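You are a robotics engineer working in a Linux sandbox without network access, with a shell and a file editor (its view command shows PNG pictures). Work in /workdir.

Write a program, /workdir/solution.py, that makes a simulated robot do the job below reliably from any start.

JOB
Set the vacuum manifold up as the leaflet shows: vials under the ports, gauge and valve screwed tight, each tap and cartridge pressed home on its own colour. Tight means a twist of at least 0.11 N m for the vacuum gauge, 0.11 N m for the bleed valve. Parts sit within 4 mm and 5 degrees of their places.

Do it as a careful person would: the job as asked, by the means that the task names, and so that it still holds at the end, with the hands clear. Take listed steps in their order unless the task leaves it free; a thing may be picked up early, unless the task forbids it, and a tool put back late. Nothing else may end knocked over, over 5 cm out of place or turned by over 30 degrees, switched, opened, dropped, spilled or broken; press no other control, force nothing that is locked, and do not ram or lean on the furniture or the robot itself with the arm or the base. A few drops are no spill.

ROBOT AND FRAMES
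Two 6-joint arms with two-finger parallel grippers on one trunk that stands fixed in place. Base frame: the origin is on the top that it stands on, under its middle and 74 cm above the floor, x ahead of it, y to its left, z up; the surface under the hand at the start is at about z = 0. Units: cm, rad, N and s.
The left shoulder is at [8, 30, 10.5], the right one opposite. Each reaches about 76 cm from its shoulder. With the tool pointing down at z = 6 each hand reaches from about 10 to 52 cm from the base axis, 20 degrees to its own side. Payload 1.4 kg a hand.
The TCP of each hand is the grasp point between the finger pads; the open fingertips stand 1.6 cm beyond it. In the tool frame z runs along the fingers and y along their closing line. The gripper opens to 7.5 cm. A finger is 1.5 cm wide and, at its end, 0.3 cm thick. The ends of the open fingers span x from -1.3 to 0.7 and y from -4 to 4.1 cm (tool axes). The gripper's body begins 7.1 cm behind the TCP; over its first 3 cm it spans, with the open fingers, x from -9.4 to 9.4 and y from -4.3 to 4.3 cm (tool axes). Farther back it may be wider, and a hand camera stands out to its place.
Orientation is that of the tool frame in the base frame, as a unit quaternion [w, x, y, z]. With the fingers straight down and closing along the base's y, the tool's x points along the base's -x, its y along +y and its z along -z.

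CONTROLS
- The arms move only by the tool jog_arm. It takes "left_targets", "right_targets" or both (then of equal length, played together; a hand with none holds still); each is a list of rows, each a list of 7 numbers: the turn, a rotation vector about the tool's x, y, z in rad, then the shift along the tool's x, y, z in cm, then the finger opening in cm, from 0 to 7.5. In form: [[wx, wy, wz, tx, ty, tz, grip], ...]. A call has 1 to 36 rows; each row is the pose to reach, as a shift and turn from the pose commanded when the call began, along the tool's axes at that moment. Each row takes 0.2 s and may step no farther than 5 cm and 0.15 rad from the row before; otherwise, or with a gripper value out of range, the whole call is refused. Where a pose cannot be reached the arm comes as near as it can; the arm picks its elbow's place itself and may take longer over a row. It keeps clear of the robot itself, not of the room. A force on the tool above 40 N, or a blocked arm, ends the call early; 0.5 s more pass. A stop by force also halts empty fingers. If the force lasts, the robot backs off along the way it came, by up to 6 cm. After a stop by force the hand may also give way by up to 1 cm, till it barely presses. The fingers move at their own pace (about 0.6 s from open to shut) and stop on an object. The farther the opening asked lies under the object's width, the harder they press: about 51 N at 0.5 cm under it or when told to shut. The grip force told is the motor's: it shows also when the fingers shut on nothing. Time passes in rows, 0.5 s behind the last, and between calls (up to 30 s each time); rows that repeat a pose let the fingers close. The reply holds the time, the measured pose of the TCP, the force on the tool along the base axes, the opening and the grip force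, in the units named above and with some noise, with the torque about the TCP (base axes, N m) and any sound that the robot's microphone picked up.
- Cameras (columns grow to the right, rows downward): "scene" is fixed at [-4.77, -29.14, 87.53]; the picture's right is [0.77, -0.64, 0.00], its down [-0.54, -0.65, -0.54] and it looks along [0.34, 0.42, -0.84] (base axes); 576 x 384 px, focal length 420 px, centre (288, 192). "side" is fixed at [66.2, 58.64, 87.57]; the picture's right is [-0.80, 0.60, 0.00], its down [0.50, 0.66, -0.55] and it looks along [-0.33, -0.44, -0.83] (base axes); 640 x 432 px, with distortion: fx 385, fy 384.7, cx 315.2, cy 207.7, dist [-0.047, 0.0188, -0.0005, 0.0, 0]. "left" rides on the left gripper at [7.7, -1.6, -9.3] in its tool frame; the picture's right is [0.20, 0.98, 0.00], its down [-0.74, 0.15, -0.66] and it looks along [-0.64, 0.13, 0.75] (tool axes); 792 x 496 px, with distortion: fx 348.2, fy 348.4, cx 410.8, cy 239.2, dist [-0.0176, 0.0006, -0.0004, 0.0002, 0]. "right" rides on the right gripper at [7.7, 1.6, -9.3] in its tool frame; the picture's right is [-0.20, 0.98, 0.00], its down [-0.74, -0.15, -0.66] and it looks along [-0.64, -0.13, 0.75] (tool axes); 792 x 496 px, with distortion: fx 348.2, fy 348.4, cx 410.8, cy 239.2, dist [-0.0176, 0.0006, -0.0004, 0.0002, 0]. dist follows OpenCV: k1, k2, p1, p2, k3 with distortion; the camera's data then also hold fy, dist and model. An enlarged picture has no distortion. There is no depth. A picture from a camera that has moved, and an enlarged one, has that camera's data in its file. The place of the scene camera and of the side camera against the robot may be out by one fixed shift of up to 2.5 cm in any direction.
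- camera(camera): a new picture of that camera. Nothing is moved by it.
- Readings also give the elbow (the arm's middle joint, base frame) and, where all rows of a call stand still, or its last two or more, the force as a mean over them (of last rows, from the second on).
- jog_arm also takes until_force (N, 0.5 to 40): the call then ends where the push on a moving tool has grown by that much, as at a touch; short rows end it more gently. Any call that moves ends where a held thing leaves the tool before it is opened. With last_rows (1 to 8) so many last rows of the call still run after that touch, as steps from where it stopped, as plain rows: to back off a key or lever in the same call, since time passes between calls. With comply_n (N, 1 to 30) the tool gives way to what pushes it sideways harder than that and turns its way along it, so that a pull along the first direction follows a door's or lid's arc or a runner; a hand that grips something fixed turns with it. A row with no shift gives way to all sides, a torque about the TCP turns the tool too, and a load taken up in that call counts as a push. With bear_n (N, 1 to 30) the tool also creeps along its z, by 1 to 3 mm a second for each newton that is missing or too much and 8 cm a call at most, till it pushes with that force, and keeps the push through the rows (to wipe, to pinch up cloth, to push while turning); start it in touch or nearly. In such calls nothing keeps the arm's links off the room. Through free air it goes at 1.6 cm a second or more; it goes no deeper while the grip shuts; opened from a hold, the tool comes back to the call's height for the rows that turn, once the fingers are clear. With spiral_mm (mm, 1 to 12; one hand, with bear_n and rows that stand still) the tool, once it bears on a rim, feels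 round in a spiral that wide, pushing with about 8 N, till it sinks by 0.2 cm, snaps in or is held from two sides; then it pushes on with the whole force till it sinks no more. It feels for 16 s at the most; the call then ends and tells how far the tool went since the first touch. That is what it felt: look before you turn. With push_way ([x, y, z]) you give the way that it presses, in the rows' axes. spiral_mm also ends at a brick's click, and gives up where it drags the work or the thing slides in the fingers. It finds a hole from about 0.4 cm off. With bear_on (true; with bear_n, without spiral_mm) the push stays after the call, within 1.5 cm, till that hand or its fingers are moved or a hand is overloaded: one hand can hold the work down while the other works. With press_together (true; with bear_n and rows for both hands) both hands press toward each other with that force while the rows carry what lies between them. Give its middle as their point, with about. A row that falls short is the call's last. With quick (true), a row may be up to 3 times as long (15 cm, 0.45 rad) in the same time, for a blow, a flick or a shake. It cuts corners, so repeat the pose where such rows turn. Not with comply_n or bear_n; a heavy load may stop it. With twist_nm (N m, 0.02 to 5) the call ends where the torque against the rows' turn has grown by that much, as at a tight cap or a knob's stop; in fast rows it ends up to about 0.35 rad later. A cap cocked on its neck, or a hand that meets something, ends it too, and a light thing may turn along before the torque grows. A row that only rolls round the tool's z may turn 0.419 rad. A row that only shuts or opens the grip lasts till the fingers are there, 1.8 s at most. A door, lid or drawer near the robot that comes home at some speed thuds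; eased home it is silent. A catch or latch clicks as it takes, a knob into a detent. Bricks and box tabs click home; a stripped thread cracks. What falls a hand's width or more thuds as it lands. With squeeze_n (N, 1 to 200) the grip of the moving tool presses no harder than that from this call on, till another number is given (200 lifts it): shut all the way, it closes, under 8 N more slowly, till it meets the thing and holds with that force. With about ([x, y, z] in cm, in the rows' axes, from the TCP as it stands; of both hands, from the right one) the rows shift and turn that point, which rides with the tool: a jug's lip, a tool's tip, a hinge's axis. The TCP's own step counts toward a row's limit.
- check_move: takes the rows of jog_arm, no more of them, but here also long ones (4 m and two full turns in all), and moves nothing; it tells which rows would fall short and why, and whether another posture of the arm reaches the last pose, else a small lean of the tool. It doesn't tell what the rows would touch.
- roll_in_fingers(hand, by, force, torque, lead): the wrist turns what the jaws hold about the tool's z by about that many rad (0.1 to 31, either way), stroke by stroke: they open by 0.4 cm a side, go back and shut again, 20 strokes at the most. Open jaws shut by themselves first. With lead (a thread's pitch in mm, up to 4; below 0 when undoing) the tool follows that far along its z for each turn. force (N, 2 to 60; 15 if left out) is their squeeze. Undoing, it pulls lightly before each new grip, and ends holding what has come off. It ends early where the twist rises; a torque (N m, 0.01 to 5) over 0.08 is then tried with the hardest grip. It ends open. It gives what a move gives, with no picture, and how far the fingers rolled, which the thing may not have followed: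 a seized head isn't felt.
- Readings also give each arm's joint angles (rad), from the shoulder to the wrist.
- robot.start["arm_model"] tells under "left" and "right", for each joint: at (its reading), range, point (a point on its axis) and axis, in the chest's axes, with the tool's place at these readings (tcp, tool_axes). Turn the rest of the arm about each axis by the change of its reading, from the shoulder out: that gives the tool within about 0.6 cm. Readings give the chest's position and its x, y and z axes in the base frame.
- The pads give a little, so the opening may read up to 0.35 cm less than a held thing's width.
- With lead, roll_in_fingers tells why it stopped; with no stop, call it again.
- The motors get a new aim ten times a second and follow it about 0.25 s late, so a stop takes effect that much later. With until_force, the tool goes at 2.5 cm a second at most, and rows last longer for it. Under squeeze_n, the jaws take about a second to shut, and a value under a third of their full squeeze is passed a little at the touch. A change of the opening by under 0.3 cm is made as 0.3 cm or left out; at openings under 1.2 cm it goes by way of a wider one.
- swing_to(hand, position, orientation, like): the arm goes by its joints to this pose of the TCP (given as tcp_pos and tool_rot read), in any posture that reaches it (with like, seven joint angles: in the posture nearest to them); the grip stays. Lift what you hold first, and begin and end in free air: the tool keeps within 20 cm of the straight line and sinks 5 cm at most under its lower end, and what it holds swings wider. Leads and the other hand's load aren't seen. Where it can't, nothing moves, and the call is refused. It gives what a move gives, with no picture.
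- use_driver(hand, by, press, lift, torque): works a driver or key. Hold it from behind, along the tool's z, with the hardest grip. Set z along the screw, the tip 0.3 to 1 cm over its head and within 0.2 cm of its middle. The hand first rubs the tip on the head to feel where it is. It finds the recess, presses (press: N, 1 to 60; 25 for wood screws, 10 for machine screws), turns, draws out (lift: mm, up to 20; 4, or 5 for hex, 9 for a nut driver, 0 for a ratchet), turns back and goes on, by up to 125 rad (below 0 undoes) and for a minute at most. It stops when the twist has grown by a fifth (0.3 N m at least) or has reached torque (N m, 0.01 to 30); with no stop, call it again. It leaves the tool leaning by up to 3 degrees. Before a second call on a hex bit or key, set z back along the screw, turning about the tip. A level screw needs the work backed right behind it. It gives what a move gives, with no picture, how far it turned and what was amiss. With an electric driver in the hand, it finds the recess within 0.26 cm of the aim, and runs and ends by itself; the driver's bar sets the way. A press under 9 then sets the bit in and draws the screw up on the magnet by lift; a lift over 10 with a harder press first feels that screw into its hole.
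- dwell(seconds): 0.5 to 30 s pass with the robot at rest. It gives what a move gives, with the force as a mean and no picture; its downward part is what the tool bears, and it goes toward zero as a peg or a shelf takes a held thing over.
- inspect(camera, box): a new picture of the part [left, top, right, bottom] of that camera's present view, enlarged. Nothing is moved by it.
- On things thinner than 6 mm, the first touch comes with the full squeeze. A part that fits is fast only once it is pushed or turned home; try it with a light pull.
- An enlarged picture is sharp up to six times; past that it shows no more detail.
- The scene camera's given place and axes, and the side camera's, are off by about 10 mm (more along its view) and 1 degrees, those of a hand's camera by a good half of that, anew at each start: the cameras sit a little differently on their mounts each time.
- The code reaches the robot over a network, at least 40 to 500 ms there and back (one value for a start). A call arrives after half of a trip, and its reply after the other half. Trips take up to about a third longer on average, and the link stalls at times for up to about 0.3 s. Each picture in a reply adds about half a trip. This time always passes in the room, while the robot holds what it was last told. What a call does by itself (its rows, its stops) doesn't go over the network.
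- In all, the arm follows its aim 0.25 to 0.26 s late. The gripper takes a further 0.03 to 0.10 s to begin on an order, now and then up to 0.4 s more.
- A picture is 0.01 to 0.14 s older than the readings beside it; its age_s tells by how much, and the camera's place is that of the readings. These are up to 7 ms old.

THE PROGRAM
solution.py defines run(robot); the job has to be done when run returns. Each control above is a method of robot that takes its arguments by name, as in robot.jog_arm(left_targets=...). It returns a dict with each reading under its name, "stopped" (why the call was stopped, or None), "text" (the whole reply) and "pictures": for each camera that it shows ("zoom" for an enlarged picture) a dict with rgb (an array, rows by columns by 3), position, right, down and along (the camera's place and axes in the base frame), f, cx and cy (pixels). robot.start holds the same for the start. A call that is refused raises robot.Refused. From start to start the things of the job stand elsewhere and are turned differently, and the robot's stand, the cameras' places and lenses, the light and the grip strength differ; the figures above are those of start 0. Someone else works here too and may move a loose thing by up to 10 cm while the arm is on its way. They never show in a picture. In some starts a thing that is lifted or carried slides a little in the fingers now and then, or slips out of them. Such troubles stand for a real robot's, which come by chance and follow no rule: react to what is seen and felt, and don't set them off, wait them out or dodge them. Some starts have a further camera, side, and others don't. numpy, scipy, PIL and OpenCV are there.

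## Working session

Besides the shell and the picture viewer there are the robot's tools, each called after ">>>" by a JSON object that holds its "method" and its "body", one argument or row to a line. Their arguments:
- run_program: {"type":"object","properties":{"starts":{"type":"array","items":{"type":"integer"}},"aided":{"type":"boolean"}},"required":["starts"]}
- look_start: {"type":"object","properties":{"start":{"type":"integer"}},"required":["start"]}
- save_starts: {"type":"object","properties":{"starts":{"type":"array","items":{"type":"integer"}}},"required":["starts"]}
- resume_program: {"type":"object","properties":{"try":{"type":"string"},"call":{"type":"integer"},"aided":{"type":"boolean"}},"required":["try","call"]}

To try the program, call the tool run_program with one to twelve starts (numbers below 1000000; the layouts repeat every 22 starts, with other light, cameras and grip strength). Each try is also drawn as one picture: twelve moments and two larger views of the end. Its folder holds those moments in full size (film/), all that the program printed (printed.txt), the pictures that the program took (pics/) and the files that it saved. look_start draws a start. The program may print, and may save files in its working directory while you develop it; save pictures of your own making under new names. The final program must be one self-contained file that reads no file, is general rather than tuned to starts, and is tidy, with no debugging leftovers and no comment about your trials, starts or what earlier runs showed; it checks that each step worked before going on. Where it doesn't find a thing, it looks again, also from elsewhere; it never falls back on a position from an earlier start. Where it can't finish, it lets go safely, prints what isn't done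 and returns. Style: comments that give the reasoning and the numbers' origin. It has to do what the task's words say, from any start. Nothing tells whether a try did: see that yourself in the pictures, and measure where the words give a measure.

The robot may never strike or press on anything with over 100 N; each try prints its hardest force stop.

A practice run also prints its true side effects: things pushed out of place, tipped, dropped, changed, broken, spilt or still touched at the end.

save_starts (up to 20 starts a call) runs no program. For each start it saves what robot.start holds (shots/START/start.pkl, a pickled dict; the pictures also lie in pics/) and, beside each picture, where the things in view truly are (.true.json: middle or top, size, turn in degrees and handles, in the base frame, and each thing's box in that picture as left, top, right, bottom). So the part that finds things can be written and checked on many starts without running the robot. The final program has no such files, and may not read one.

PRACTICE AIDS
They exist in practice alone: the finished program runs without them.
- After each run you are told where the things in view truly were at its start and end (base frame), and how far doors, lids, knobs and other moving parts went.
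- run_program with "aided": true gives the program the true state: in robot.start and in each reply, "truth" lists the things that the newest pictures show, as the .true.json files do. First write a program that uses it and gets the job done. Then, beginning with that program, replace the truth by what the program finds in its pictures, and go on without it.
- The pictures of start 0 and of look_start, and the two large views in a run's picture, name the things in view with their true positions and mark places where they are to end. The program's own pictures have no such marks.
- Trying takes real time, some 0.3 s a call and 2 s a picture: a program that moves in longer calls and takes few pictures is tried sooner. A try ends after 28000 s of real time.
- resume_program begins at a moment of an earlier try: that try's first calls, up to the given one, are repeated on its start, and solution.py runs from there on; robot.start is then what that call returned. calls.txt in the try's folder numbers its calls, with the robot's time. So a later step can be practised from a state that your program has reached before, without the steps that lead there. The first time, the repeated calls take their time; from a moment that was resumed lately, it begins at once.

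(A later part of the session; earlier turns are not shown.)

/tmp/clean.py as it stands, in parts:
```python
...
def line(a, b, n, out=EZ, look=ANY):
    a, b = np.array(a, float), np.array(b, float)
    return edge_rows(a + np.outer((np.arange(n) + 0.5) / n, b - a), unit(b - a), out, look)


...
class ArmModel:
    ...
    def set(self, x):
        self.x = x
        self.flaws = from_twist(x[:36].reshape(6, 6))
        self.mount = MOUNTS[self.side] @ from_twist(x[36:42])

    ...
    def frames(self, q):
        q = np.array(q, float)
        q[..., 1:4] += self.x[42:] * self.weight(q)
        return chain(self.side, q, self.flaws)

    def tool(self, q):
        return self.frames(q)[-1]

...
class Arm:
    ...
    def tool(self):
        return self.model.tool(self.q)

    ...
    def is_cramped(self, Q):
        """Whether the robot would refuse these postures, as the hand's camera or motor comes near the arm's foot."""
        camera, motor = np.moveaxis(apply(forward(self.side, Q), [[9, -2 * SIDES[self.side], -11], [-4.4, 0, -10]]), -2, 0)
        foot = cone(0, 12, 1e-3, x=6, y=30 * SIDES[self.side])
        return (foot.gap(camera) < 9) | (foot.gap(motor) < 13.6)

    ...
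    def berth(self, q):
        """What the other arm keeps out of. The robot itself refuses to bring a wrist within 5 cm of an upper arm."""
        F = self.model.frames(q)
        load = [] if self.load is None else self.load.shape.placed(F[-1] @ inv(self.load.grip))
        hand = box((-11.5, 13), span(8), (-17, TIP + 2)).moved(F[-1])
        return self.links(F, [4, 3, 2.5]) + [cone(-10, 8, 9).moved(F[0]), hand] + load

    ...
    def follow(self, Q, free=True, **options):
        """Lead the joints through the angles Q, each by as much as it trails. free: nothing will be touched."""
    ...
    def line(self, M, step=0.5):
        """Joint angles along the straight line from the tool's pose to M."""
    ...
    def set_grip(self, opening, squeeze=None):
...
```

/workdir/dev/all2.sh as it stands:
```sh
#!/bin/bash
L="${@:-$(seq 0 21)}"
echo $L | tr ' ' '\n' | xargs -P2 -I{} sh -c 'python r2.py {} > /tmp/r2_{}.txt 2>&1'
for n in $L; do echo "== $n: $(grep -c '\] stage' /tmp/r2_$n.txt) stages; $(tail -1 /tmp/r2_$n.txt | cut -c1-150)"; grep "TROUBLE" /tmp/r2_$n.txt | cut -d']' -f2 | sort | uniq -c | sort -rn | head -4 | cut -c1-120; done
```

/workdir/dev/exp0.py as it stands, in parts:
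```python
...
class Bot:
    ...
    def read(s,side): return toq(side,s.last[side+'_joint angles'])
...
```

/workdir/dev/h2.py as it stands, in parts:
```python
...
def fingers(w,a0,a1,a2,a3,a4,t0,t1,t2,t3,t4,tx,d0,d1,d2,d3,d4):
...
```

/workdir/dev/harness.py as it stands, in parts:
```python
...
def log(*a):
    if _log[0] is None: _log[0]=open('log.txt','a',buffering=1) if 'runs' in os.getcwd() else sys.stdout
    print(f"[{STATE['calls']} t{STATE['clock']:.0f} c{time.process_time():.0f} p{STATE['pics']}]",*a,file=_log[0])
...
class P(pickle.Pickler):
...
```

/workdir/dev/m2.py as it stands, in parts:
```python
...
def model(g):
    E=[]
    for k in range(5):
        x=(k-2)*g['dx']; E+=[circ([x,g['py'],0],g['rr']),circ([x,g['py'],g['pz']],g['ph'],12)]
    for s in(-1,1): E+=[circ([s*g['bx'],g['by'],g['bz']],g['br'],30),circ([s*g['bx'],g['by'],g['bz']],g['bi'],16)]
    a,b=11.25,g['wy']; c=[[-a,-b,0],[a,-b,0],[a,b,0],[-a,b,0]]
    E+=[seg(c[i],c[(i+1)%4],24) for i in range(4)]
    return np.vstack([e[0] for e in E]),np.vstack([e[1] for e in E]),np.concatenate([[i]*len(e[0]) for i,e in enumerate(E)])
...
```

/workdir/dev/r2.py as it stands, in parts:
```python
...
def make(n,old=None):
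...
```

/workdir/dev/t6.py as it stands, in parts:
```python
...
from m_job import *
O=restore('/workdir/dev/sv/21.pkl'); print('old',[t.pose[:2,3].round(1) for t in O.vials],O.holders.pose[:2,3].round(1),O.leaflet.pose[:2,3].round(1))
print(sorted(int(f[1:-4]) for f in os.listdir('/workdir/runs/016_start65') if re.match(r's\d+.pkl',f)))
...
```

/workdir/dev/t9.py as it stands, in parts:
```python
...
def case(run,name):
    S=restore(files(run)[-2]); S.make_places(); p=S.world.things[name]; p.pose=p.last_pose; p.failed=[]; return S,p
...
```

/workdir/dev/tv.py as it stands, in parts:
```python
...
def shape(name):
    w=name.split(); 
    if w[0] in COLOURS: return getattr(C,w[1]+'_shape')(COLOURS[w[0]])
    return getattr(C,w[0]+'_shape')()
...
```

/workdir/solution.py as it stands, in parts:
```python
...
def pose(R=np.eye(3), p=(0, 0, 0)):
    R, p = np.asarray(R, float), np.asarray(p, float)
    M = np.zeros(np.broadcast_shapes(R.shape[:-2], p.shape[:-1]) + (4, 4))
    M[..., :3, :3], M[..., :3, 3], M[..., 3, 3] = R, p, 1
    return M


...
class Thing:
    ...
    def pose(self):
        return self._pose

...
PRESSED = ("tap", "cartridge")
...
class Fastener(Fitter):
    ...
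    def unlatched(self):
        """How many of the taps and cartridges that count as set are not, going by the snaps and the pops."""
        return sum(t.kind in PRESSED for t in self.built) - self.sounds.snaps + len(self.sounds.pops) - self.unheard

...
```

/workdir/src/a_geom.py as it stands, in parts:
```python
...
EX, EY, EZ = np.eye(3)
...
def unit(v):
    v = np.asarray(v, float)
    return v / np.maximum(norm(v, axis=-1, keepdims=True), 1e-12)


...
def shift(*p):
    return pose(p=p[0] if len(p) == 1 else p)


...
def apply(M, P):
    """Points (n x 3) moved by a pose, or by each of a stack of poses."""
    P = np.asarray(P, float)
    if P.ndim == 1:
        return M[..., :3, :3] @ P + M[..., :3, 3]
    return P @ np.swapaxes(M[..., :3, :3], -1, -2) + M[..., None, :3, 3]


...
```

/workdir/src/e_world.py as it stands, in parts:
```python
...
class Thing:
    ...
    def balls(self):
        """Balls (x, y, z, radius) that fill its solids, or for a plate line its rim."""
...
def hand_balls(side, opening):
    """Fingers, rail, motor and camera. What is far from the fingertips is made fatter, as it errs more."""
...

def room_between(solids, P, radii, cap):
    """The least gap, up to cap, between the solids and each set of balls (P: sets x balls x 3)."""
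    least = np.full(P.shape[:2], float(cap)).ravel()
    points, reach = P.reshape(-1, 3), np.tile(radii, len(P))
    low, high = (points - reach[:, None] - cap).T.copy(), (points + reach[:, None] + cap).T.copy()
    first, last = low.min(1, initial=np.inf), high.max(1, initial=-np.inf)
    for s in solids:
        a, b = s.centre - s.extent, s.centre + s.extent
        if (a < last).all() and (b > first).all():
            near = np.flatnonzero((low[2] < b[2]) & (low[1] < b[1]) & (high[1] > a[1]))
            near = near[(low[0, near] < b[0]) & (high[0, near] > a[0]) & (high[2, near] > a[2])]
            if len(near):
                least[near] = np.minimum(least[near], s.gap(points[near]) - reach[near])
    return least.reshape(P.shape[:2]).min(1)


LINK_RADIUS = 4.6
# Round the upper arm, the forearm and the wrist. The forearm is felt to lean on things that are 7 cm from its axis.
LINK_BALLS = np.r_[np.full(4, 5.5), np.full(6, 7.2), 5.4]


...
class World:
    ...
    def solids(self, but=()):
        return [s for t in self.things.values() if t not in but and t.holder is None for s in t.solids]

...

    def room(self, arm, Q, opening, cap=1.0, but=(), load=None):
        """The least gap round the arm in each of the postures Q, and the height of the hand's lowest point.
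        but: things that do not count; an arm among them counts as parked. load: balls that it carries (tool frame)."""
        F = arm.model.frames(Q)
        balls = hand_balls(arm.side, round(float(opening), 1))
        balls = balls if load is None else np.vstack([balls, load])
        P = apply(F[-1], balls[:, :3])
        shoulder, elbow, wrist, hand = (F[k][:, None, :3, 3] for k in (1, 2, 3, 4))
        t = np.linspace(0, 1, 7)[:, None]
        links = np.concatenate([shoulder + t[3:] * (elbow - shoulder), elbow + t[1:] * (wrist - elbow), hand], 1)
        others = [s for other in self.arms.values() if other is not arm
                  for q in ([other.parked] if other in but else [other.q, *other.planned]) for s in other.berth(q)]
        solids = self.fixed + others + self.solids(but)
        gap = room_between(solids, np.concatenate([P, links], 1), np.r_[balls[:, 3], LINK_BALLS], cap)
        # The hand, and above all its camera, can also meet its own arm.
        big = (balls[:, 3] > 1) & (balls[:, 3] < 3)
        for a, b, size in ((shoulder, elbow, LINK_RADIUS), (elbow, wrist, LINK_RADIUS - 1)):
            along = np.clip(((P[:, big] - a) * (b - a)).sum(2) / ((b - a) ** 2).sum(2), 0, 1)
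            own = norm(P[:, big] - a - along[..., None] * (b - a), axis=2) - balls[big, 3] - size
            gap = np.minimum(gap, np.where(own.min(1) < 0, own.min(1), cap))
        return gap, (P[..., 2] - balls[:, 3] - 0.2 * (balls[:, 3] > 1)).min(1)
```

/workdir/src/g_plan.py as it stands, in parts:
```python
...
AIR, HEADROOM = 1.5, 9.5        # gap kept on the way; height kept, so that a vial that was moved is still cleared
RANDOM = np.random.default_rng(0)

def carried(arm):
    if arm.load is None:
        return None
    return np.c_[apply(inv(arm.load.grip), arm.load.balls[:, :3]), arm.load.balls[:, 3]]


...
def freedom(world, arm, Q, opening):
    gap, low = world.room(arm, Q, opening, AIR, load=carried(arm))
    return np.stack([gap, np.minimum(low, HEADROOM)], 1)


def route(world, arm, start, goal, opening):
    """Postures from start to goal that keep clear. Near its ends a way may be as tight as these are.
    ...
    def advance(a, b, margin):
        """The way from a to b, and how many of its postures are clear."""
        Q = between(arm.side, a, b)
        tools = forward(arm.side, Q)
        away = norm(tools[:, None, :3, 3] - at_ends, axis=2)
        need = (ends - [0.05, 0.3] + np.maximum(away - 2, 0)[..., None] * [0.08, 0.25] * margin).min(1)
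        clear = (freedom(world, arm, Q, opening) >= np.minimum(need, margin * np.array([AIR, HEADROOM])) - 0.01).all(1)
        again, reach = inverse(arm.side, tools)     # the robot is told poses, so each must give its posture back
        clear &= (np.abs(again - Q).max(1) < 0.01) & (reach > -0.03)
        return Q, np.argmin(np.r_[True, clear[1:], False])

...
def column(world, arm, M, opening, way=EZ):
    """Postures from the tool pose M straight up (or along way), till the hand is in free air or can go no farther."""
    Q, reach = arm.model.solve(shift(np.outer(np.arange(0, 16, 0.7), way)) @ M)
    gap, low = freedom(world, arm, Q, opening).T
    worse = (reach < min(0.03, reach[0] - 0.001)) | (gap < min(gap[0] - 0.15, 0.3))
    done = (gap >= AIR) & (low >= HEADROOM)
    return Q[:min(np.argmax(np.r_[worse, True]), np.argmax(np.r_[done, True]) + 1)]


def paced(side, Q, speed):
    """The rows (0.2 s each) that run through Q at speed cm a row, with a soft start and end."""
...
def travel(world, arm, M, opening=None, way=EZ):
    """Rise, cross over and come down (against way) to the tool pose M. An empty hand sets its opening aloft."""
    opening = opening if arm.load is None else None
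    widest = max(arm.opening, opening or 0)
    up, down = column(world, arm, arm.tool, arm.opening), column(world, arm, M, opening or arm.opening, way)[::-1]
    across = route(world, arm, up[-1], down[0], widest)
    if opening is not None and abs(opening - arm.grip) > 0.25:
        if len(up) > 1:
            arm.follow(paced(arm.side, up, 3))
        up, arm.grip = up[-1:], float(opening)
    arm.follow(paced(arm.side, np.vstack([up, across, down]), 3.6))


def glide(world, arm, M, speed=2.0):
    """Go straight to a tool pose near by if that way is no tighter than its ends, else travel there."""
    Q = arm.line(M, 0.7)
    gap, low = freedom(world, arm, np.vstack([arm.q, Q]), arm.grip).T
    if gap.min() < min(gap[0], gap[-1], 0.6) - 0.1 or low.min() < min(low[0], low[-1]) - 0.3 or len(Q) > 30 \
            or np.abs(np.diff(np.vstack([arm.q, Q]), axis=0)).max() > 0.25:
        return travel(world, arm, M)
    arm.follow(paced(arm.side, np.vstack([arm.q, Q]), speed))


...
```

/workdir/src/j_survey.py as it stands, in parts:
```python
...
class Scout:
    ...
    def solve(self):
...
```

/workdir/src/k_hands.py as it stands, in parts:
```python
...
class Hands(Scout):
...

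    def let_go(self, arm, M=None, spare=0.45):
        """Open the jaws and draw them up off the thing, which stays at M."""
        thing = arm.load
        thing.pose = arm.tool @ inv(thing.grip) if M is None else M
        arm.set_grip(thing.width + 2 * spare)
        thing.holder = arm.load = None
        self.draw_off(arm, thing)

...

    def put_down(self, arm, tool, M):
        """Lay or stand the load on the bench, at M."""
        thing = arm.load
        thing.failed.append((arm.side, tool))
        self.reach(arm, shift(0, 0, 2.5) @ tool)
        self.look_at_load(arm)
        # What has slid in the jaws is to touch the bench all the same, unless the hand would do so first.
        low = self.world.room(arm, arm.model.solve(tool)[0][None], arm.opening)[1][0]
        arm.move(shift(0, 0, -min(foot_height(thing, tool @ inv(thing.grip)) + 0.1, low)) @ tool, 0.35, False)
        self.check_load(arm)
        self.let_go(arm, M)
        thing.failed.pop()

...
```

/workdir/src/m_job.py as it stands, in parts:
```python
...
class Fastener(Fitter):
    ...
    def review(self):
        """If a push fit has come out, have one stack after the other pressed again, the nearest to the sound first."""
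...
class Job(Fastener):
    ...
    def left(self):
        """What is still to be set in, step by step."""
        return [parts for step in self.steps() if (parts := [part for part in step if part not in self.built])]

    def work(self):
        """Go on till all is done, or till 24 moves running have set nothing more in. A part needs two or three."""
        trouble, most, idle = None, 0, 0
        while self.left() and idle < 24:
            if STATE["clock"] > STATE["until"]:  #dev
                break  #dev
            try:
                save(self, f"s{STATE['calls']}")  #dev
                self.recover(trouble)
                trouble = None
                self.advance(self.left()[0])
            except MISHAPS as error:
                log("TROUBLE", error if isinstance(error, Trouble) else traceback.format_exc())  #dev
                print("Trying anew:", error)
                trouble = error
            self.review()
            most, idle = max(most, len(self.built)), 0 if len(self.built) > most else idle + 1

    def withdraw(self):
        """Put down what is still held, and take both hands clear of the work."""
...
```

```bash
cd /workdir/src; cat > /tmp/e1.py <<'EOF'
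import sys; sys.path.insert(0,'/workdir/dev'); from ed import sub
sub('g_plan.py',
(('    across = route(world, arm, up[-1], down[0], widest)\n','\n\ndef glide('),
'''    Q = np.vstack([up, route(world, arm, up[-1], down[0], widest)])
    if opening is not None and abs(opening - arm.grip) > 0.25:
        # Jaws that move beside a thing would grip it or push it over, so they wait till they have room.
        gap = np.min([freedom(world, arm, Q[len(up) - 1:], each)[:, 0] for each in np.linspace(arm.opening, opening, 3)], 0)
        aloft = len(up) - 1 + np.argmax(gap >= min(1, gap.max()))
        if aloft:
            arm.follow(paced(arm.side, Q[:aloft + 1], 3))
        Q, arm.grip = Q[aloft:], float(opening)
    arm.follow(paced(arm.side, np.vstack([Q, down]), 3.6))
'''))
sub('k_hands.py',
(('    def let_go(self, arm, M=None, spare=0.45):\n','    def put_down('),
'''    def way_out(self, arm, thing, openings):
        """Which of these openings, and which postures, take the jaws off a thing with most room. They go straight up
        or, where that is out of reach or passes close by something such as a flange, back along the fingers."""
        shut, ways = hand_balls(arm.side, 0), []
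        for n, share in enumerate((0, 0.7, 20)):
            tools = shift(np.outer(np.arange(0.4, 7, 0.5), unit(EZ - share * arm.tool[:3, 2]))) @ arm.tool
            Q, reach = arm.model.solve(tools)
            past = room_between(thing.solids, apply(tools, shut[:, :3]), shut[:, 3], 0.7)     # below 0 while it is between them
            ends = (reach < 0.01) | np.r_[np.zeros(4, bool), past[3:-1] >= 0.7]
            for opening in openings:
                gap, low = self.world.room(arm, Q, opening, 0.6)
                count = max(np.argmax(np.r_[ends | (gap < min(gap[0], 0) - 0.25), True]), 1)
                room = min(gap[:count].min(), low[0] + 0.1) - 0.3 * arm.is_cramped(Q[:count]).any()
                ways.append((room + 0.6 * past[count - 1] - 0.06 * n - 0.1 * opening, opening, Q[:count]))
                ways[-1] += ((n, count, round(opening - thing.width, 1), round(room, 2), round(past[count - 1], 2)),)  #dev
        log("   way out", thing.name, max(ways, key=lambda way: way[0])[3], "plain", ways[0][3])  #dev
        return max(ways, key=lambda way: way[0])[1:3]

    def let_go(self, arm, M):
        """Open the jaws and draw them off the thing, which stays at M. The way is planned while the jaws are still
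        centred on it, as the arm springs aside when they open."""
        thing = arm.load
        thing.pose, thing.holder, arm.load = M, None, None
        opening, Q = self.way_out(arm, thing, thing.width + np.array([0.9, 1.3, 1.8]))
        arm.set_grip(opening)
        arm.follow(Q, False)

    def draw_off(self, arm, thing):
        arm.follow(self.way_out(arm, thing, [arm.grip])[1], False)

'''))
sub('m_job.py',
('''                trouble = error
            self.review()
''','''                trouble = error
            if not self.left():     # leaving could pull a push fit out too, so it comes before the review
                self.withdraw()
            self.review()
'''))
EOF
python /tmp/e1.py; git -C /workdir status 2>/dev/null | head -1; diff -r /workdir/old/src019 /workdir/src -x __pycache__ | head -120; for d in /workdir/runs/019_start*; do echo $d $(stat -c %y $d/pics/$(ls $d/pics | head -1) | cut -c12-19) $(stat -c %y $d/calls.txt | cut -c12-19) $(wc -l < $d/calls.txt); done; cd ../dev; timeout 200 ./all2.sh 15 9; grep "way out" /tmp/r2_15.txt /tmp/r2_9.txt | cut -d']' -f2 | sed 's/np.float64//g; s/np.int64//g'
```

```text
diff -r -x __pycache__ /workdir/old/src019/g_plan.py /workdir/src/g_plan.py
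103c103
<     across = route(world, arm, up[-1], down[0], widest)
---
>     Q = np.vstack([up, route(world, arm, up[-1], down[0], widest)])
105,108c105,111
<         if len(up) > 1:
<             arm.follow(paced(arm.side, up, 3))
<         up, arm.grip = up[-1:], float(opening)
<     arm.follow(paced(arm.side, np.vstack([up, across, down]), 3.6))
---
>         # Jaws that move beside a thing would grip it or push it over, so they wait till they have room.
>         gap = np.min([freedom(world, arm, Q[len(up) - 1:], each)[:, 0] for each in np.linspace(arm.opening, opening, 3)], 0)
>         aloft = len(up) - 1 + np.argmax(gap >= min(1, gap.max()))
>         if aloft:
>             arm.follow(paced(arm.side, Q[:aloft + 1], 3))
>         Q, arm.grip = Q[aloft:], float(opening)
>     arm.follow(paced(arm.side, np.vstack([Q, down]), 3.6))
diff -r -x __pycache__ /workdir/old/src019/k_hands.py /workdir/src/k_hands.py
188,189c188,208
<     def let_go(self, arm, M=None, spare=0.45):
<         """Open the jaws and draw them up off the thing, which stays at M."""
---
>     def way_out(self, arm, thing, openings):
>         """Which of these openings, and which postures, take the jaws off a thing with most room. They go straight up
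>         or, where that is out of reach or passes close by something such as a flange, back along the fingers."""
>         shut, ways = hand_balls(arm.side, 0), []
>         for n, share in enumerate((0, 0.7, 20)):
>             tools = shift(np.outer(np.arange(0.4, 7, 0.5), unit(EZ - share * arm.tool[:3, 2]))) @ arm.tool
>             Q, reach = arm.model.solve(tools)
>             past = room_between(thing.solids, apply(tools, shut[:, :3]), shut[:, 3], 0.7)     # below 0 while it is between them
>             ends = (reach < 0.01) | np.r_[np.zeros(4, bool), past[3:-1] >= 0.7]
>             for opening in openings:
>                 gap, low = self.world.room(arm, Q, opening, 0.6)
>                 count = max(np.argmax(np.r_[ends | (gap < min(gap[0], 0) - 0.25), True]), 1)
>                 room = min(gap[:count].min(), low[0] + 0.1) - 0.3 * arm.is_cramped(Q[:count]).any()
>                 ways.append((room + 0.6 * past[count - 1] - 0.06 * n - 0.1 * opening, opening, Q[:count]))
>                 ways[-1] += ((n, count, round(opening - thing.width, 1), round(room, 2), round(past[count - 1], 2)),)  #dev
>         log("   way out", thing.name, max(ways, key=lambda way: way[0])[3], "plain", ways[0][3])  #dev
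>         return max(ways, key=lambda way: way[0])[1:3]
> 
>     def let_go(self, arm, M):
>         """Open the jaws and draw them off the thing, which stays at M. The way is planned while the jaws are still
>         centred on it, as the arm springs aside when they open."""
191,194c210,213
<         thing.pose = arm.tool @ inv(thing.grip) if M is None else M
<         arm.set_grip(thing.width + 2 * spare)
<         thing.holder = arm.load = None
<         self.draw_off(arm, thing)
---
>         thing.pose, thing.holder, arm.load = M, None, None
>         opening, Q = self.way_out(arm, thing, thing.width + np.array([0.9, 1.3, 1.8]))
>         arm.set_grip(opening)
>         arm.follow(Q, False)
197,207c216
<         top = max(s.centre[2] + s.extent[2] for s in thing.solids) - arm.tool[2, 3] + TIP + 0.6
<         # Straight up may be out of reach or blocked: then back along the fingers.
<         best = []
<         for share in (0, 0.7, 20):
<             way = unit(EZ - share * arm.tool[:3, 2])
<             Q, reach = arm.model.solve(shift(np.outer(np.linspace(0.4, np.clip(top, 2, 5), 8), way)) @ arm.tool)
<             gap = self.world.room(arm, Q, arm.grip, 0.5)[0]
<             Q = Q[:np.argmax(np.r_[(reach < 0.01) | (gap < min(gap[0], 0.2) - 0.15), True])]
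<             best = Q if len(Q) > len(best) else best
<         if len(best):
<             arm.follow(best, False)
---
>         arm.follow(self.way_out(arm, thing, [arm.grip])[1], False)
diff -r -x __pycache__ /workdir/old/src019/m_job.py /workdir/src/m_job.py
662a663,664
>             if not self.left():     # leaving could pull a push fit out too, so it comes before the review
>                 self.withdraw()
/workdir/runs/019_start26 00:00:00 00:00:00 1008
/workdir/runs/019_start27 00:00:00 00:00:00 1018
/workdir/runs/019_start29 00:00:00 00:00:00 965
/workdir/runs/019_start30 00:00:00 00:00:00 1017
/workdir/runs/019_start31 00:00:00 00:00:00 984
/workdir/runs/019_start81 00:00:00 00:00:00 446
/workdir/runs/019_start83 00:00:00 00:00:00 1103
/workdir/runs/019_start85 00:00:00 00:00:00 1062
/workdir/runs/019_start86 00:00:00 00:00:00 979
/workdir/runs/019_start89 00:00:00 00:00:00 1043
/workdir/runs/019_start99 00:00:00 00:00:00 1128
== 15: 5 stages; [520 t875 c48 p160] END []
== 9: 5 stages; [509 t842 c41 p160] END []
    way out rack (0, (8), (1.3), (0.6), (0.7)) plain (0, (8), (0.9), (0.54), (0.7))
    way out vial 1 (0, (5), (1.3), (0.6), (0.7)) plain (0, (5), (0.9), (0.42), (0.7))
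    way out vial 2 (0, (5), (0.9), (0.11), (0.7)) plain (0, (5), (0.9), (0.11), (0.7))
    way out vial 3 (0, (5), (1.3), (0.56), (0.7)) plain (0, (5), (0.9), (0.42), (0.7))
    way out vial 4 (2, (5), (0.9), (0.4), (0.7)) plain (0, (5), (0.9), (0.15), (0.7))
    way out vial 5 (0, (5), (0.9), (-3.16), (0.7)) plain (0, (5), (0.9), (-3.16), (0.7))
    way out valve (0, (6), (1.8), (0.5), (0.7)) plain (0, (6), (0.9), (0.05), (0.7))
    way out cover (0, (8), (1.3), (0.6), (0.7)) plain (0, (8), (0.9), (0.43), (0.7))
    way out gauge (2, (3), (0.9), (-0.1), (-0.87)) plain (0, (3), (0.9), (-0.23), (-0.92))
    way out valve (2, (7), (0.9), (0.25), (0.7)) plain (0, (8), (0.9), (0.11), (0.7))
    way out green tap (0, (4), (1.3), (0.6), (0.7)) plain (0, (4), (0.9), (0.45), (0.7))
    way out purple tap (0, (5), (0.9), (0.39), (0.7)) plain (0, (5), (0.9), (0.39), (0.7))
    way out blue tap (0, (5), (1.3), (0.6), (0.7)) plain (0, (5), (0.9), (0.44), (0.7))
    way out red tap (0, (4), (1.3), (0.6), (0.7)) plain (0, (4), (0.9), (0.45), (0.7))
    way out red tap (0, (5), (1.3), (0.6), (0.7)) plain (0, (5), (0.9), (0.44), (0.7))
    way out yellow tap (0, (4), (1.3), (0.6), (0.7)) plain (0, (4), (0.9), (0.47), (0.7))
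    way out yellow tap (0, (5), (1.3), (0.6), (0.7)) plain (0, (5), (0.9), (0.43), (0.7))
    way out green cartridge (0, (6), (1.8), (0.6), (0.7)) plain (0, (6), (0.9), (0.2), (0.7))
    way out red cartridge (0, (6), (1.8), (0.6), (-0.25)) plain (0, (6), (0.9), (0.2), (-0.25))
    way out blue cartridge (1, (10), (1.3), (0.46), (0.7)) plain (0, (14), (0.9), (0.18), (0.42))
    way out purple cartridge (0, (5), (1.3), (0.6), (0.7)) plain (0, (5), (0.9), (0.45), (0.7))
    way out purple cartridge (0, (13), (1.8), (0.6), (0.7)) plain (0, (13), (0.9), (0.2), (0.7))
    way out yellow cartridge (0, (5), (1.3), (0.6), (0.7)) plain (0, (5), (0.9), (0.44), (0.7))
    way out yellow cartridge (2, (7), (1.3), (0.6), (0.7)) plain (0, (12), (0.9), (0.2), (0.7))
    way out rack (0, (8), (1.3), (0.6), (0.7)) plain (0, (8), (0.9), (0.54), (0.7))
    way out vial 1 (0, (5), (1.3), (0.6), (0.7)) plain (0, (5), (0.9), (0.43), (0.7))
    way out vial 3 (0, (4), (1.3), (0.6), (0.7)) plain (0, (4), (0.9), (0.45), (0.7))
    way out vial 4 (0, (5), (1.3), (0.51), (0.7)) plain (0, (5), (0.9), (0.44), (0.7))
    way out vial 5 (0, (5), (1.3), (0.6), (0.7)) plain (0, (5), (0.9), (0.44), (0.7))
    way out vial 2 (0, (5), (1.3), (0.6), (0.7)) plain (0, (5), (0.9), (0.45), (0.7))
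    way out vial 2 (0, (5), (0.9), (-1.35), (0.7)) plain (0, (5), (0.9), (-1.35), (0.7))
    way out cover (0, (8), (1.3), (0.51), (0.7)) plain (0, (8), (0.9), (0.44), (0.7))
    way out gauge (0, (3), (1.3), (0.6), (-0.88)) plain (0, (3), (0.9), (0.44), (-0.88))
    way out valve (0, (5), (1.3), (0.6), (0.7)) plain (0, (5), (0.9), (0.43), (0.7))
    way out red tap (0, (5), (1.3), (0.6), (0.7)) plain (0, (5), (0.9), (0.44), (0.7))
    way out blue tap (0, (4), (1.3), (0.6), (0.7)) plain (0, (4), (0.9), (0.45), (0.7))
    way out blue tap (0, (5), (1.3), (0.6), (0.7)) plain (0, (5), (0.9), (0.46), (0.7))
    way out green tap (0, (5), (0.9), (0.39), (0.7)) plain (0, (5), (0.9), (0.39), (0.7))
    way out purple tap (0, (4), (1.3), (0.6), (0.7)) plain (0, (4), (0.9), (0.43), (0.7))
    way out purple tap (0, (5), (1.3), (0.48), (0.7)) plain (0, (5), (0.9), (0.43), (0.7))
    way out yellow tap (0, (4), (1.3), (0.6), (0.7)) plain (0, (4), (0.9), (0.44), (0.7))
    way out yellow tap (0, (5), (0.9), (0.45), (0.7)) plain (0, (5), (0.9), (0.45), (0.7))
    way out red cartridge (0, (6), (1.8), (0.6), (0.7)) plain (0, (6), (0.9), (0.19), (0.7))
    way out green cartridge (0, (12), (1.8), (0.6), (0.7)) plain (0, (12), (0.9), (0.16), (0.7))
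    way out blue cartridge (0, (13), (1.8), (0.6), (0.7)) plain (0, (13), (0.9), (0.2), (0.7))
    way out purple cartridge (0, (6), (1.8), (0.6), (0.7)) plain (0, (6), (0.9), (0.21), (0.7))
    way out yellow cartridge (0, (5), (1.3), (0.6), (0.7)) plain (0, (5), (0.9), (0.42), (0.7))
    way out yellow cartridge (0, (6), (1.3), (0.4), (0.7)) plain (0, (6), (0.9), (0.2), (0.7))
```

```bash
cd /workdir/dev; cat > t15.py <<'EOF'
from r2 import *
import g_plan,j_survey,k_hands
def parts(world,arm,Q,opening):
    F=arm.model.frames(Q); balls=hand_balls(arm.side,round(float(opening),1)); P=apply(F[-1],balls[:,:3])
    shoulder,elbow,wrist,hand=(F[k][:,None,:3,3] for k in (1,2,3,4)); t=np.linspace(0,1,7)[:,None]
    links=np.concatenate([shoulder+t[3:]*(elbow-shoulder),elbow+t[1:]*(wrist-elbow),hand],1)
    out={}
    for name,sol in [('fixed',world.fixed),('mate',arm.mate.berth(arm.mate.q))]+[(t.name,t.solids) for t in world.things.values() if t.holder is None]:
        for w,(p,r) in dict(hand=(P,balls[:,3]),links=(links,LINK_BALLS)).items():
            g=room_between(sol,p,r,1.5)
            if g.min()<0.0: out[name+'/'+w]=g.round(2)
    return out
old=g_plan.travel
def tr(world,arm,M,opening=None,way=EZ):
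    g=freedom(world,arm,arm.q[None],arm.opening)[0,0]
    if g<0: log('TIGHT START',arm.side,round(g,2),parts(world,arm,arm.q[None],arm.opening))
    return old(world,arm,M,opening,way)
g_plan.travel=j_survey.travel=tr
wo=k_hands.Hands.way_out
def w2(self,arm,thing,openings):
    o,Q=wo(self,arm,thing,openings); p=parts(self.world,arm,Q,o)
    if p: log('TIGHT OUT',thing.name,p)
    return o,Q
k_hands.Hands.way_out=w2
for n in map(int,sys.argv[1:]): S=make(n); S.work()
EOF
(python t15.py 15 > /tmp/a15.txt 2>&1 & python t15.py 9 > /tmp/a9.txt 2>&1; wait); grep -h "TIGHT\|Error" /tmp/a15.txt /tmp/a9.txt | cut -c1-250
```

```text
[139 t210 c8 p43] TIGHT OUT vial 5 {'mate/hand': array([-1.83, -1.74, -1.85, -1.87, -1.8 ]), 'mate/links': array([-3.16, -2.86, -2.52, -2.16, -1.78])}
[143 t212 c9 p45] TIGHT START right -1.79 {'mate/hand': array([-1.79]), 'mate/links': array([-1.78])}
[195 t310 c14 p62] TIGHT OUT gauge {'mate/hand': array([-0.1 ,  0.13,  0.4 ])}
[255 t427 c24 p78] TIGHT START right -0.73 {'walls/links': array([-0.73])}
[377 t634 c36 p116] TIGHT START right -0.9 {'mate/hand': array([-0.9])}
[145 t229 c8 p46] TIGHT OUT vial 2 {'mate/links': array([-1.35, -1.18, -0.97, -0.71, -0.42])}
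[149 t231 c9 p48] TIGHT START left -0.43 {'mate/links': array([-0.43])}
[159 t257 c9 p50] TIGHT START right -1.36 {'mate/hand': array([-1.36])}
```

```bash
cd /workdir/src; cat > /tmp/e2.py <<'EOF'
import sys; sys.path.insert(0,'/workdir/dev'); from ed import sub
sub('e_world.py',
('''def room_between(solids, P, radii, cap):
    """The least gap, up to cap, between the solids and each set of balls (P: sets x balls x 3)."""
''','''def ball_gaps(solids, P, radii, cap):
    """The gap, up to cap, between the solids and each ball (P: sets x balls x 3)."""
'''),
('''    return least.reshape(P.shape[:2]).min(1)
''','''    return least.reshape(P.shape[:2])


def room_between(solids, P, radii, cap):
    """The least of these gaps in each set."""
    return ball_gaps(solids, P, radii, cap).min(1)
'''),
('''    def room(self, arm, Q, opening, cap=1.0, but=(), load=None):
        """The least gap round the arm in each of the postures Q, and the height of the hand's lowest point.
''','''    def gaps(self, arm, Q, opening, cap=1.0, but=(), load=None):
        """For each of the postures Q: the gap between the hand and the things, the least of the arm's other gaps
        (reckoned generously, so that they may be below 0 without harm), and the height of the hand's lowest point.
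'''),
('''        solids = self.fixed + others + self.solids(but)
        gap = room_between(solids, np.concatenate([P, links], 1), np.r_[balls[:, 3], LINK_BALLS], cap)
''','''        whole = np.concatenate([P, links], 1), np.r_[balls[:, 3], LINK_BALLS]
        of_hand, of_links = np.split(ball_gaps(self.fixed + self.solids(but), *whole, cap), [len(balls)], 1)
        gap = np.minimum(of_links.min(1), room_between(others, *whole, cap))
'''),
('''        return gap, (P[..., 2] - balls[:, 3] - 0.2 * (balls[:, 3] > 1)).min(1)
''','''        return of_hand.min(1), gap, (P[..., 2] - balls[:, 3] - 0.2 * (balls[:, 3] > 1)).min(1)

    def room(self, *arguments, **options):
        """As gaps, with the two gaps as one."""
        hand, rest, low = self.gaps(*arguments, **options)
        return np.minimum(hand, rest), low
'''))
sub('g_plan.py',
('''RANDOM = np''','''LEAST_AIR = 0.6                 # what the hand keeps from the things even while the arm is close to the other one
RANDOM = np'''),
('''    gap, low = world.room(arm, Q, opening, AIR, load=carried(arm))
    return np.stack([gap, np.minimum(low, HEADROOM)], 1)
''','''    """For each posture: the least gap of all, that of the hand, and its height, each as far as it matters."""
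    hand, rest, low = world.gaps(arm, Q, opening, AIR, load=carried(arm))
    return np.stack([np.minimum(hand, rest), np.minimum(hand, LEAST_AIR), np.minimum(low, HEADROOM)], 1)
'''),
('''        need = (ends - [0.05, 0.3] + np.maximum(away - 2, 0)[..., None] * [0.08, 0.25] * margin).min(1)
        clear = (freedom(world, arm, Q, opening) >= np.minimum(need, margin * np.array([AIR, HEADROOM])) - 0.01).all(1)
''','''        need = (ends - [0.05, 0.05, 0.3] + np.maximum(away - 2, 0)[..., None] * [0.08, 0.08, 0.25] * margin).min(1)
        need = np.minimum(need, margin * np.array([AIR, LEAST_AIR, HEADROOM]))
        clear = (freedom(world, arm, Q, opening) >= need - 0.01).all(1)
'''),
('''    gap, low = freedom(world, arm, Q, opening).T
    worse = (reach < min(0.03, reach[0] - 0.001)) | (gap < min(gap[0] - 0.15, 0.3))
    done = (gap >= AIR) & (low >= HEADROOM)
''','''    free = freedom(world, arm, Q, opening)
    worse = (reach < min(0.03, reach[0] - 0.001)) | (free[:, :2] < np.minimum(free[0, :2] - 0.15, 0.3)).any(1)
    done = (free >= [AIR, LEAST_AIR, HEADROOM]).all(1)
'''),
('''        gap = np.min([freedom(world, arm, Q[len(up) - 1:], each)[:, 0] for each in np.linspace(arm.opening, opening, 3)], 0)
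        aloft = len(up) - 1 + np.argmax(gap >= min(1, gap.max()))
''','''        gap = np.min([world.gaps(arm, Q[len(up) - 1:], each)[0] for each in np.linspace(arm.opening, opening, 3)], 0)
        aloft = len(up) - 1 + gap.argmax()
'''),
('''    gap, low = freedom(world, arm, np.vstack([arm.q, Q]), arm.grip).T
    if gap.min() < min(gap[0], gap[-1], 0.6) - 0.1 or low.min() < min(low[0], low[-1]) - 0.3 or len(Q) > 30 \\
            or np.abs(np.diff(np.vstack([arm.q, Q]), axis=0)).max() > 0.25:
        return travel(world, arm, M)
    arm.follow(paced(arm.side, np.vstack([arm.q, Q]), speed))
''','''    free = np.minimum(freedom(world, arm, Q, arm.grip), [LEAST_AIR, LEAST_AIR, HEADROOM])
    tighter = (free < free[[0, -1]].min(0) - [0.1, 0.1, 0.3]).any()
    if tighter or len(Q) > 31 or np.abs(np.diff(Q, axis=0)).max() > 0.25:
        return travel(world, arm, M)
    arm.follow(paced(arm.side, Q, speed))
'''),
('''    Q = arm.line(M, 0.7)
''','''    Q = np.vstack([arm.q, arm.line(M, 0.7)])
'''))
sub('k_hands.py',
('''                gap, low = self.world.room(arm, Q, opening, 0.6)
''','''                hand, rest, low = self.world.gaps(arm, Q, opening, LEAST_AIR)
                gap = np.minimum(hand, rest - min(rest[0], 0) + LEAST_AIR)
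'''))
EOF
python /tmp/e2.py; grep -n "freedom(\|room_between(" *.py ../dev/r2.py | cut -c1-120; cd ../dev; python build.py; python lint.py; (./all2.sh 15 9 0 1 2 3 4 5 6 7 8 10)
```

```text
e_world.py:117:def room_between(solids, P, radii, cap):
e_world.py:169:        gap = np.minimum(of_links.min(1), room_between(others, *whole, cap))
g_plan.py:30:def freedom(world, arm, Q, opening):
g_plan.py:39:    ends = freedom(world, arm, np.array([start, goal]), opening)
g_plan.py:50:        clear = (freedom(world, arm, Q, opening) >= need - 0.01).all(1)
g_plan.py:86:    free = freedom(world, arm, Q, opening)
g_plan.py:120:    free = np.minimum(freedom(world, arm, Q, arm.grip), [LEAST_AIR, LEAST_AIR, HEADROOM])
g_plan.py:213:    return room_between(thing.shape.solids, apply(grips, balls[:, :3]), balls[:, 3], 0.1) > -0.1
g_plan.py:268:                inner = room_between(own, apply(tools[k], balls[:, :3]), balls[:, 3], 0.8)
i_find.py:285:            result.score -= 0.08 if room_between(world.solids(), balls[None], thing.balls[:, 3], 1)[0] < 0
k_hands.py:195:            past = room_between(thing.solids, apply(tools, shut[:, :3]), shut[:, 3], 0.7)     # below 0 w
k_hands.py:257:        gap, aloft = (room_between(thing.solids, apply(shift(0, 0, z) @ tools, balls[:, :3]), balls[:, 3]
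m_job.py:318:            if room_between(self.world.fixed + self.world.solids([tank]), swept, tank.balls[:, 3], 1).min()
m_job.py:360:        gap = room_between(solids, apply(spots @ rest, part.balls[:, :3]), part.balls[:, 3], 2)
m_job.py:561:                if room_between(others, swept, part.balls[:, 3], 1).min() < -0.15:
twice: set() lines 3635
unused top ['_', 'run']
unused attr []
unused arg fit {'picture'}
unused arg find_pattern {'p'}
unused arg tank_guesses {'yaw'}
unused arg sight {'p'}
unused arg sought {'p'}
unused arg grasp {'tools'}
unused arg make_reachable {'_'}
long lines []
== 15: 5 stages; [519 t874 c48 p160] END []
== 9: 5 stages; [506 t842 c41 p160] END []
== 0: 11 stages; [582 t940 c48 p180] END []
== 1: 8 stages; [564 t970 c49 p167] END []
== 2: 5 stages; [518 t858 c43 p160] END []
== 3: 9 stages; [561 t929 c58 p174] END []
== 4: 5 stages; [517 t830 c42 p162] END []
== 5: 5 stages; [504 t868 c39 p158] END []
== 6: 8 stages; [555 t957 c42 p170] END []
== 7: 6 stages; [523 t869 c42 p163] END []
== 8: 8 stages; [552 t928 c41 p169] END []
== 10: 9 stages; [560 t937 c68 p172] END []
```

```bash
cd /workdir/dev; ./all2.sh 11 12 13 14 16 17 18 19 20 21; cat > t16.py <<'EOF'
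# the clean build on the fake robot, with a pop while leaving
import r2
from r2 import *
from t9 import case
import importlib.util
spec=importlib.util.spec_from_file_location('sol','/workdir/solution.py'); sol=importlib.util.module_from_spec(spec); spec.loader.exec_module(sol)
sol.paint_on=lambda *a:1
r2.Job=sol.Job; r2.Trouble=sol.Trouble
old,p=case('018_start90','red cartridge'); S=make(90%22,old)
S.built=[S.world.things[t.name] for t in old.built]; S.tank_is_settled=True; S.sounds.snaps=sum(t.kind in PRESSED for t in S.built)
def seek(p): print('seek',p.name); p.pose=p.last_pose
S.seek=seek
w=S.withdraw; n=[0]
def w2():
    w(); n[0]+=1; print('withdrawn')
    if n[0]==1: S.sounds.pops.append(S.built[-1].pose[:3,3]); print('POP')
S.withdraw=w2
S.work(); S.withdraw(); print('LEFT',[p.name for x in S.left() for p in x],S.unlatched())
EOF
python t16.py 2>&1 | tail -20; grep -h "way out" /tmp/r2_*.txt | sed 's/np.float64//g; s/np.int64//g; s/[(),]//g' | awk '{n=NF; if ($(n-7)<0.15 || $(n-6)<0.3) print}' | cut -d']' -f2 | sort | cut -c1-100 | head -70
```

```text
== 11: 10 stages; [577 t946 c44 p175] END []
== 12: 5 stages; [520 t884 c32 p162] END []
== 13: 9 stages; [562 t963 c50 p172] END []
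== 14: 6 stages; [531 t889 c46 p169] END []
== 16: 9 stages; [571 t1016 c54 p170] END []
== 17: 11 stages; [600 t1036 c67 p178] END []
== 18: 7 stages; [562 t996 c63 p166] END []
== 19: 9 stages; [580 t1028 c44 p170] END []
== 20: 6 stages; [532 t926 c46 p161] END []
== 21: 4 stages; [478 t744 c37 p155] END []
Trying anew: no grip on the red cartridge
seek red cartridge
Sweeping the red cartridge out of its corner.
seek red cartridge
Taking the red cartridge with the right hand.
The red cartridge is in its place.
withdrawn
POP
The red cartridge is in its place.
withdrawn
withdrawn
LEFT [] 0
    way out blue cartridge 2 3 1.3 0.6 -0.08 plain 0 9 0.9 0.2 -0.77
    way out blue cartridge 2 3 1.3 0.6 -0.37 plain 0 5 0.9 0.42 -0.82
    way out gauge 0 3 1.3 0.59 -0.92 plain 0 3 0.9 0.39 -0.92
    way out gauge 0 3 1.3 0.6 -0.88 plain 0 3 0.9 0.45 -0.88
    way out gauge 0 3 1.8 0.6 -0.94 plain 0 3 0.9 0.21 -0.94
    way out gauge 0 4 1.3 0.59 -0.87 plain 0 4 0.9 0.39 -0.87
    way out gauge 0 4 1.3 0.6 -0.86 plain 0 4 0.9 0.44 -0.86
    way out gauge 0 4 1.3 0.6 -0.88 plain 0 4 0.9 0.46 -0.88
    way out gauge 0 4 1.3 0.6 -0.88 plain 0 4 0.9 0.46 -0.88
    way out gauge 0 4 1.3 0.6 -0.89 plain 0 4 0.9 0.42 -0.89
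    way out gauge 0 4 1.3 0.6 -0.89 plain 0 4 0.9 0.43 -0.89
    way out gauge 0 5 1.3 0.6 -0.4 plain 0 5 0.9 0.46 -0.4
    way out gauge 0 5 1.3 0.6 -0.84 plain 0 5 0.9 0.46 -0.84
    way out gauge 0 6 1.3 0.6 -0.3 plain 0 6 0.9 0.42 -0.3
    way out gauge 0 6 1.3 0.6 -0.35 plain 0 6 0.9 0.45 -0.35
    way out gauge 0 6 1.8 0.6 -0.24 plain 0 6 0.9 0.33 -0.24
    way out gauge 1 3 0.9 -0.01 -0.92 plain 0 4 0.9 -0.2 -0.89
    way out green cartridge 2 5 1.3 0.6 0.1 plain 0 9 0.9 0.2 -0.61
    way out green cartridge 2 5 1.3 0.6 0.12 plain 0 8 0.9 0.21 -0.8
    way out purple cartridge 2 5 1.3 0.6 0.09 plain 0 8 0.9 0.17 -0.81
    way out purple cartridge 2 5 1.3 0.6 0.11 plain 0 9 0.9 0.17 -0.61
    way out red cartridge 0 6 1.8 0.6 -0.25 plain 0 6 0.9 0.2 -0.25
    way out red cartridge 2 7 0.9 -0.02 0.7 plain 0 7 0.9 -0.15 -0.84
    way out vial 3 0 5 0.9 -0.18 0.7 plain 0 5 0.9 -0.18 0.7
    way out yellow cartridge 2 3 1.3 0.57 -0.18 plain 0 8 0.9 0.17 -0.83
```

```bash
cd /workdir; cp solution.py old/c020.py; cp -r src old/src020; grep -c "#dev\|log(" solution.py; python -c "import ast;ast.parse(open('solution.py').read())"; rm -rf runs/018_start*/pics 2>/dev/null; df -h /workdir | tail -1; free -m | head -2
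```

```text
4
/dev/vda        252G   21G   61G  25% /
               total        used        free      shared  buff/cache   available
Mem:            3984         418        3227          13         609        3565
```

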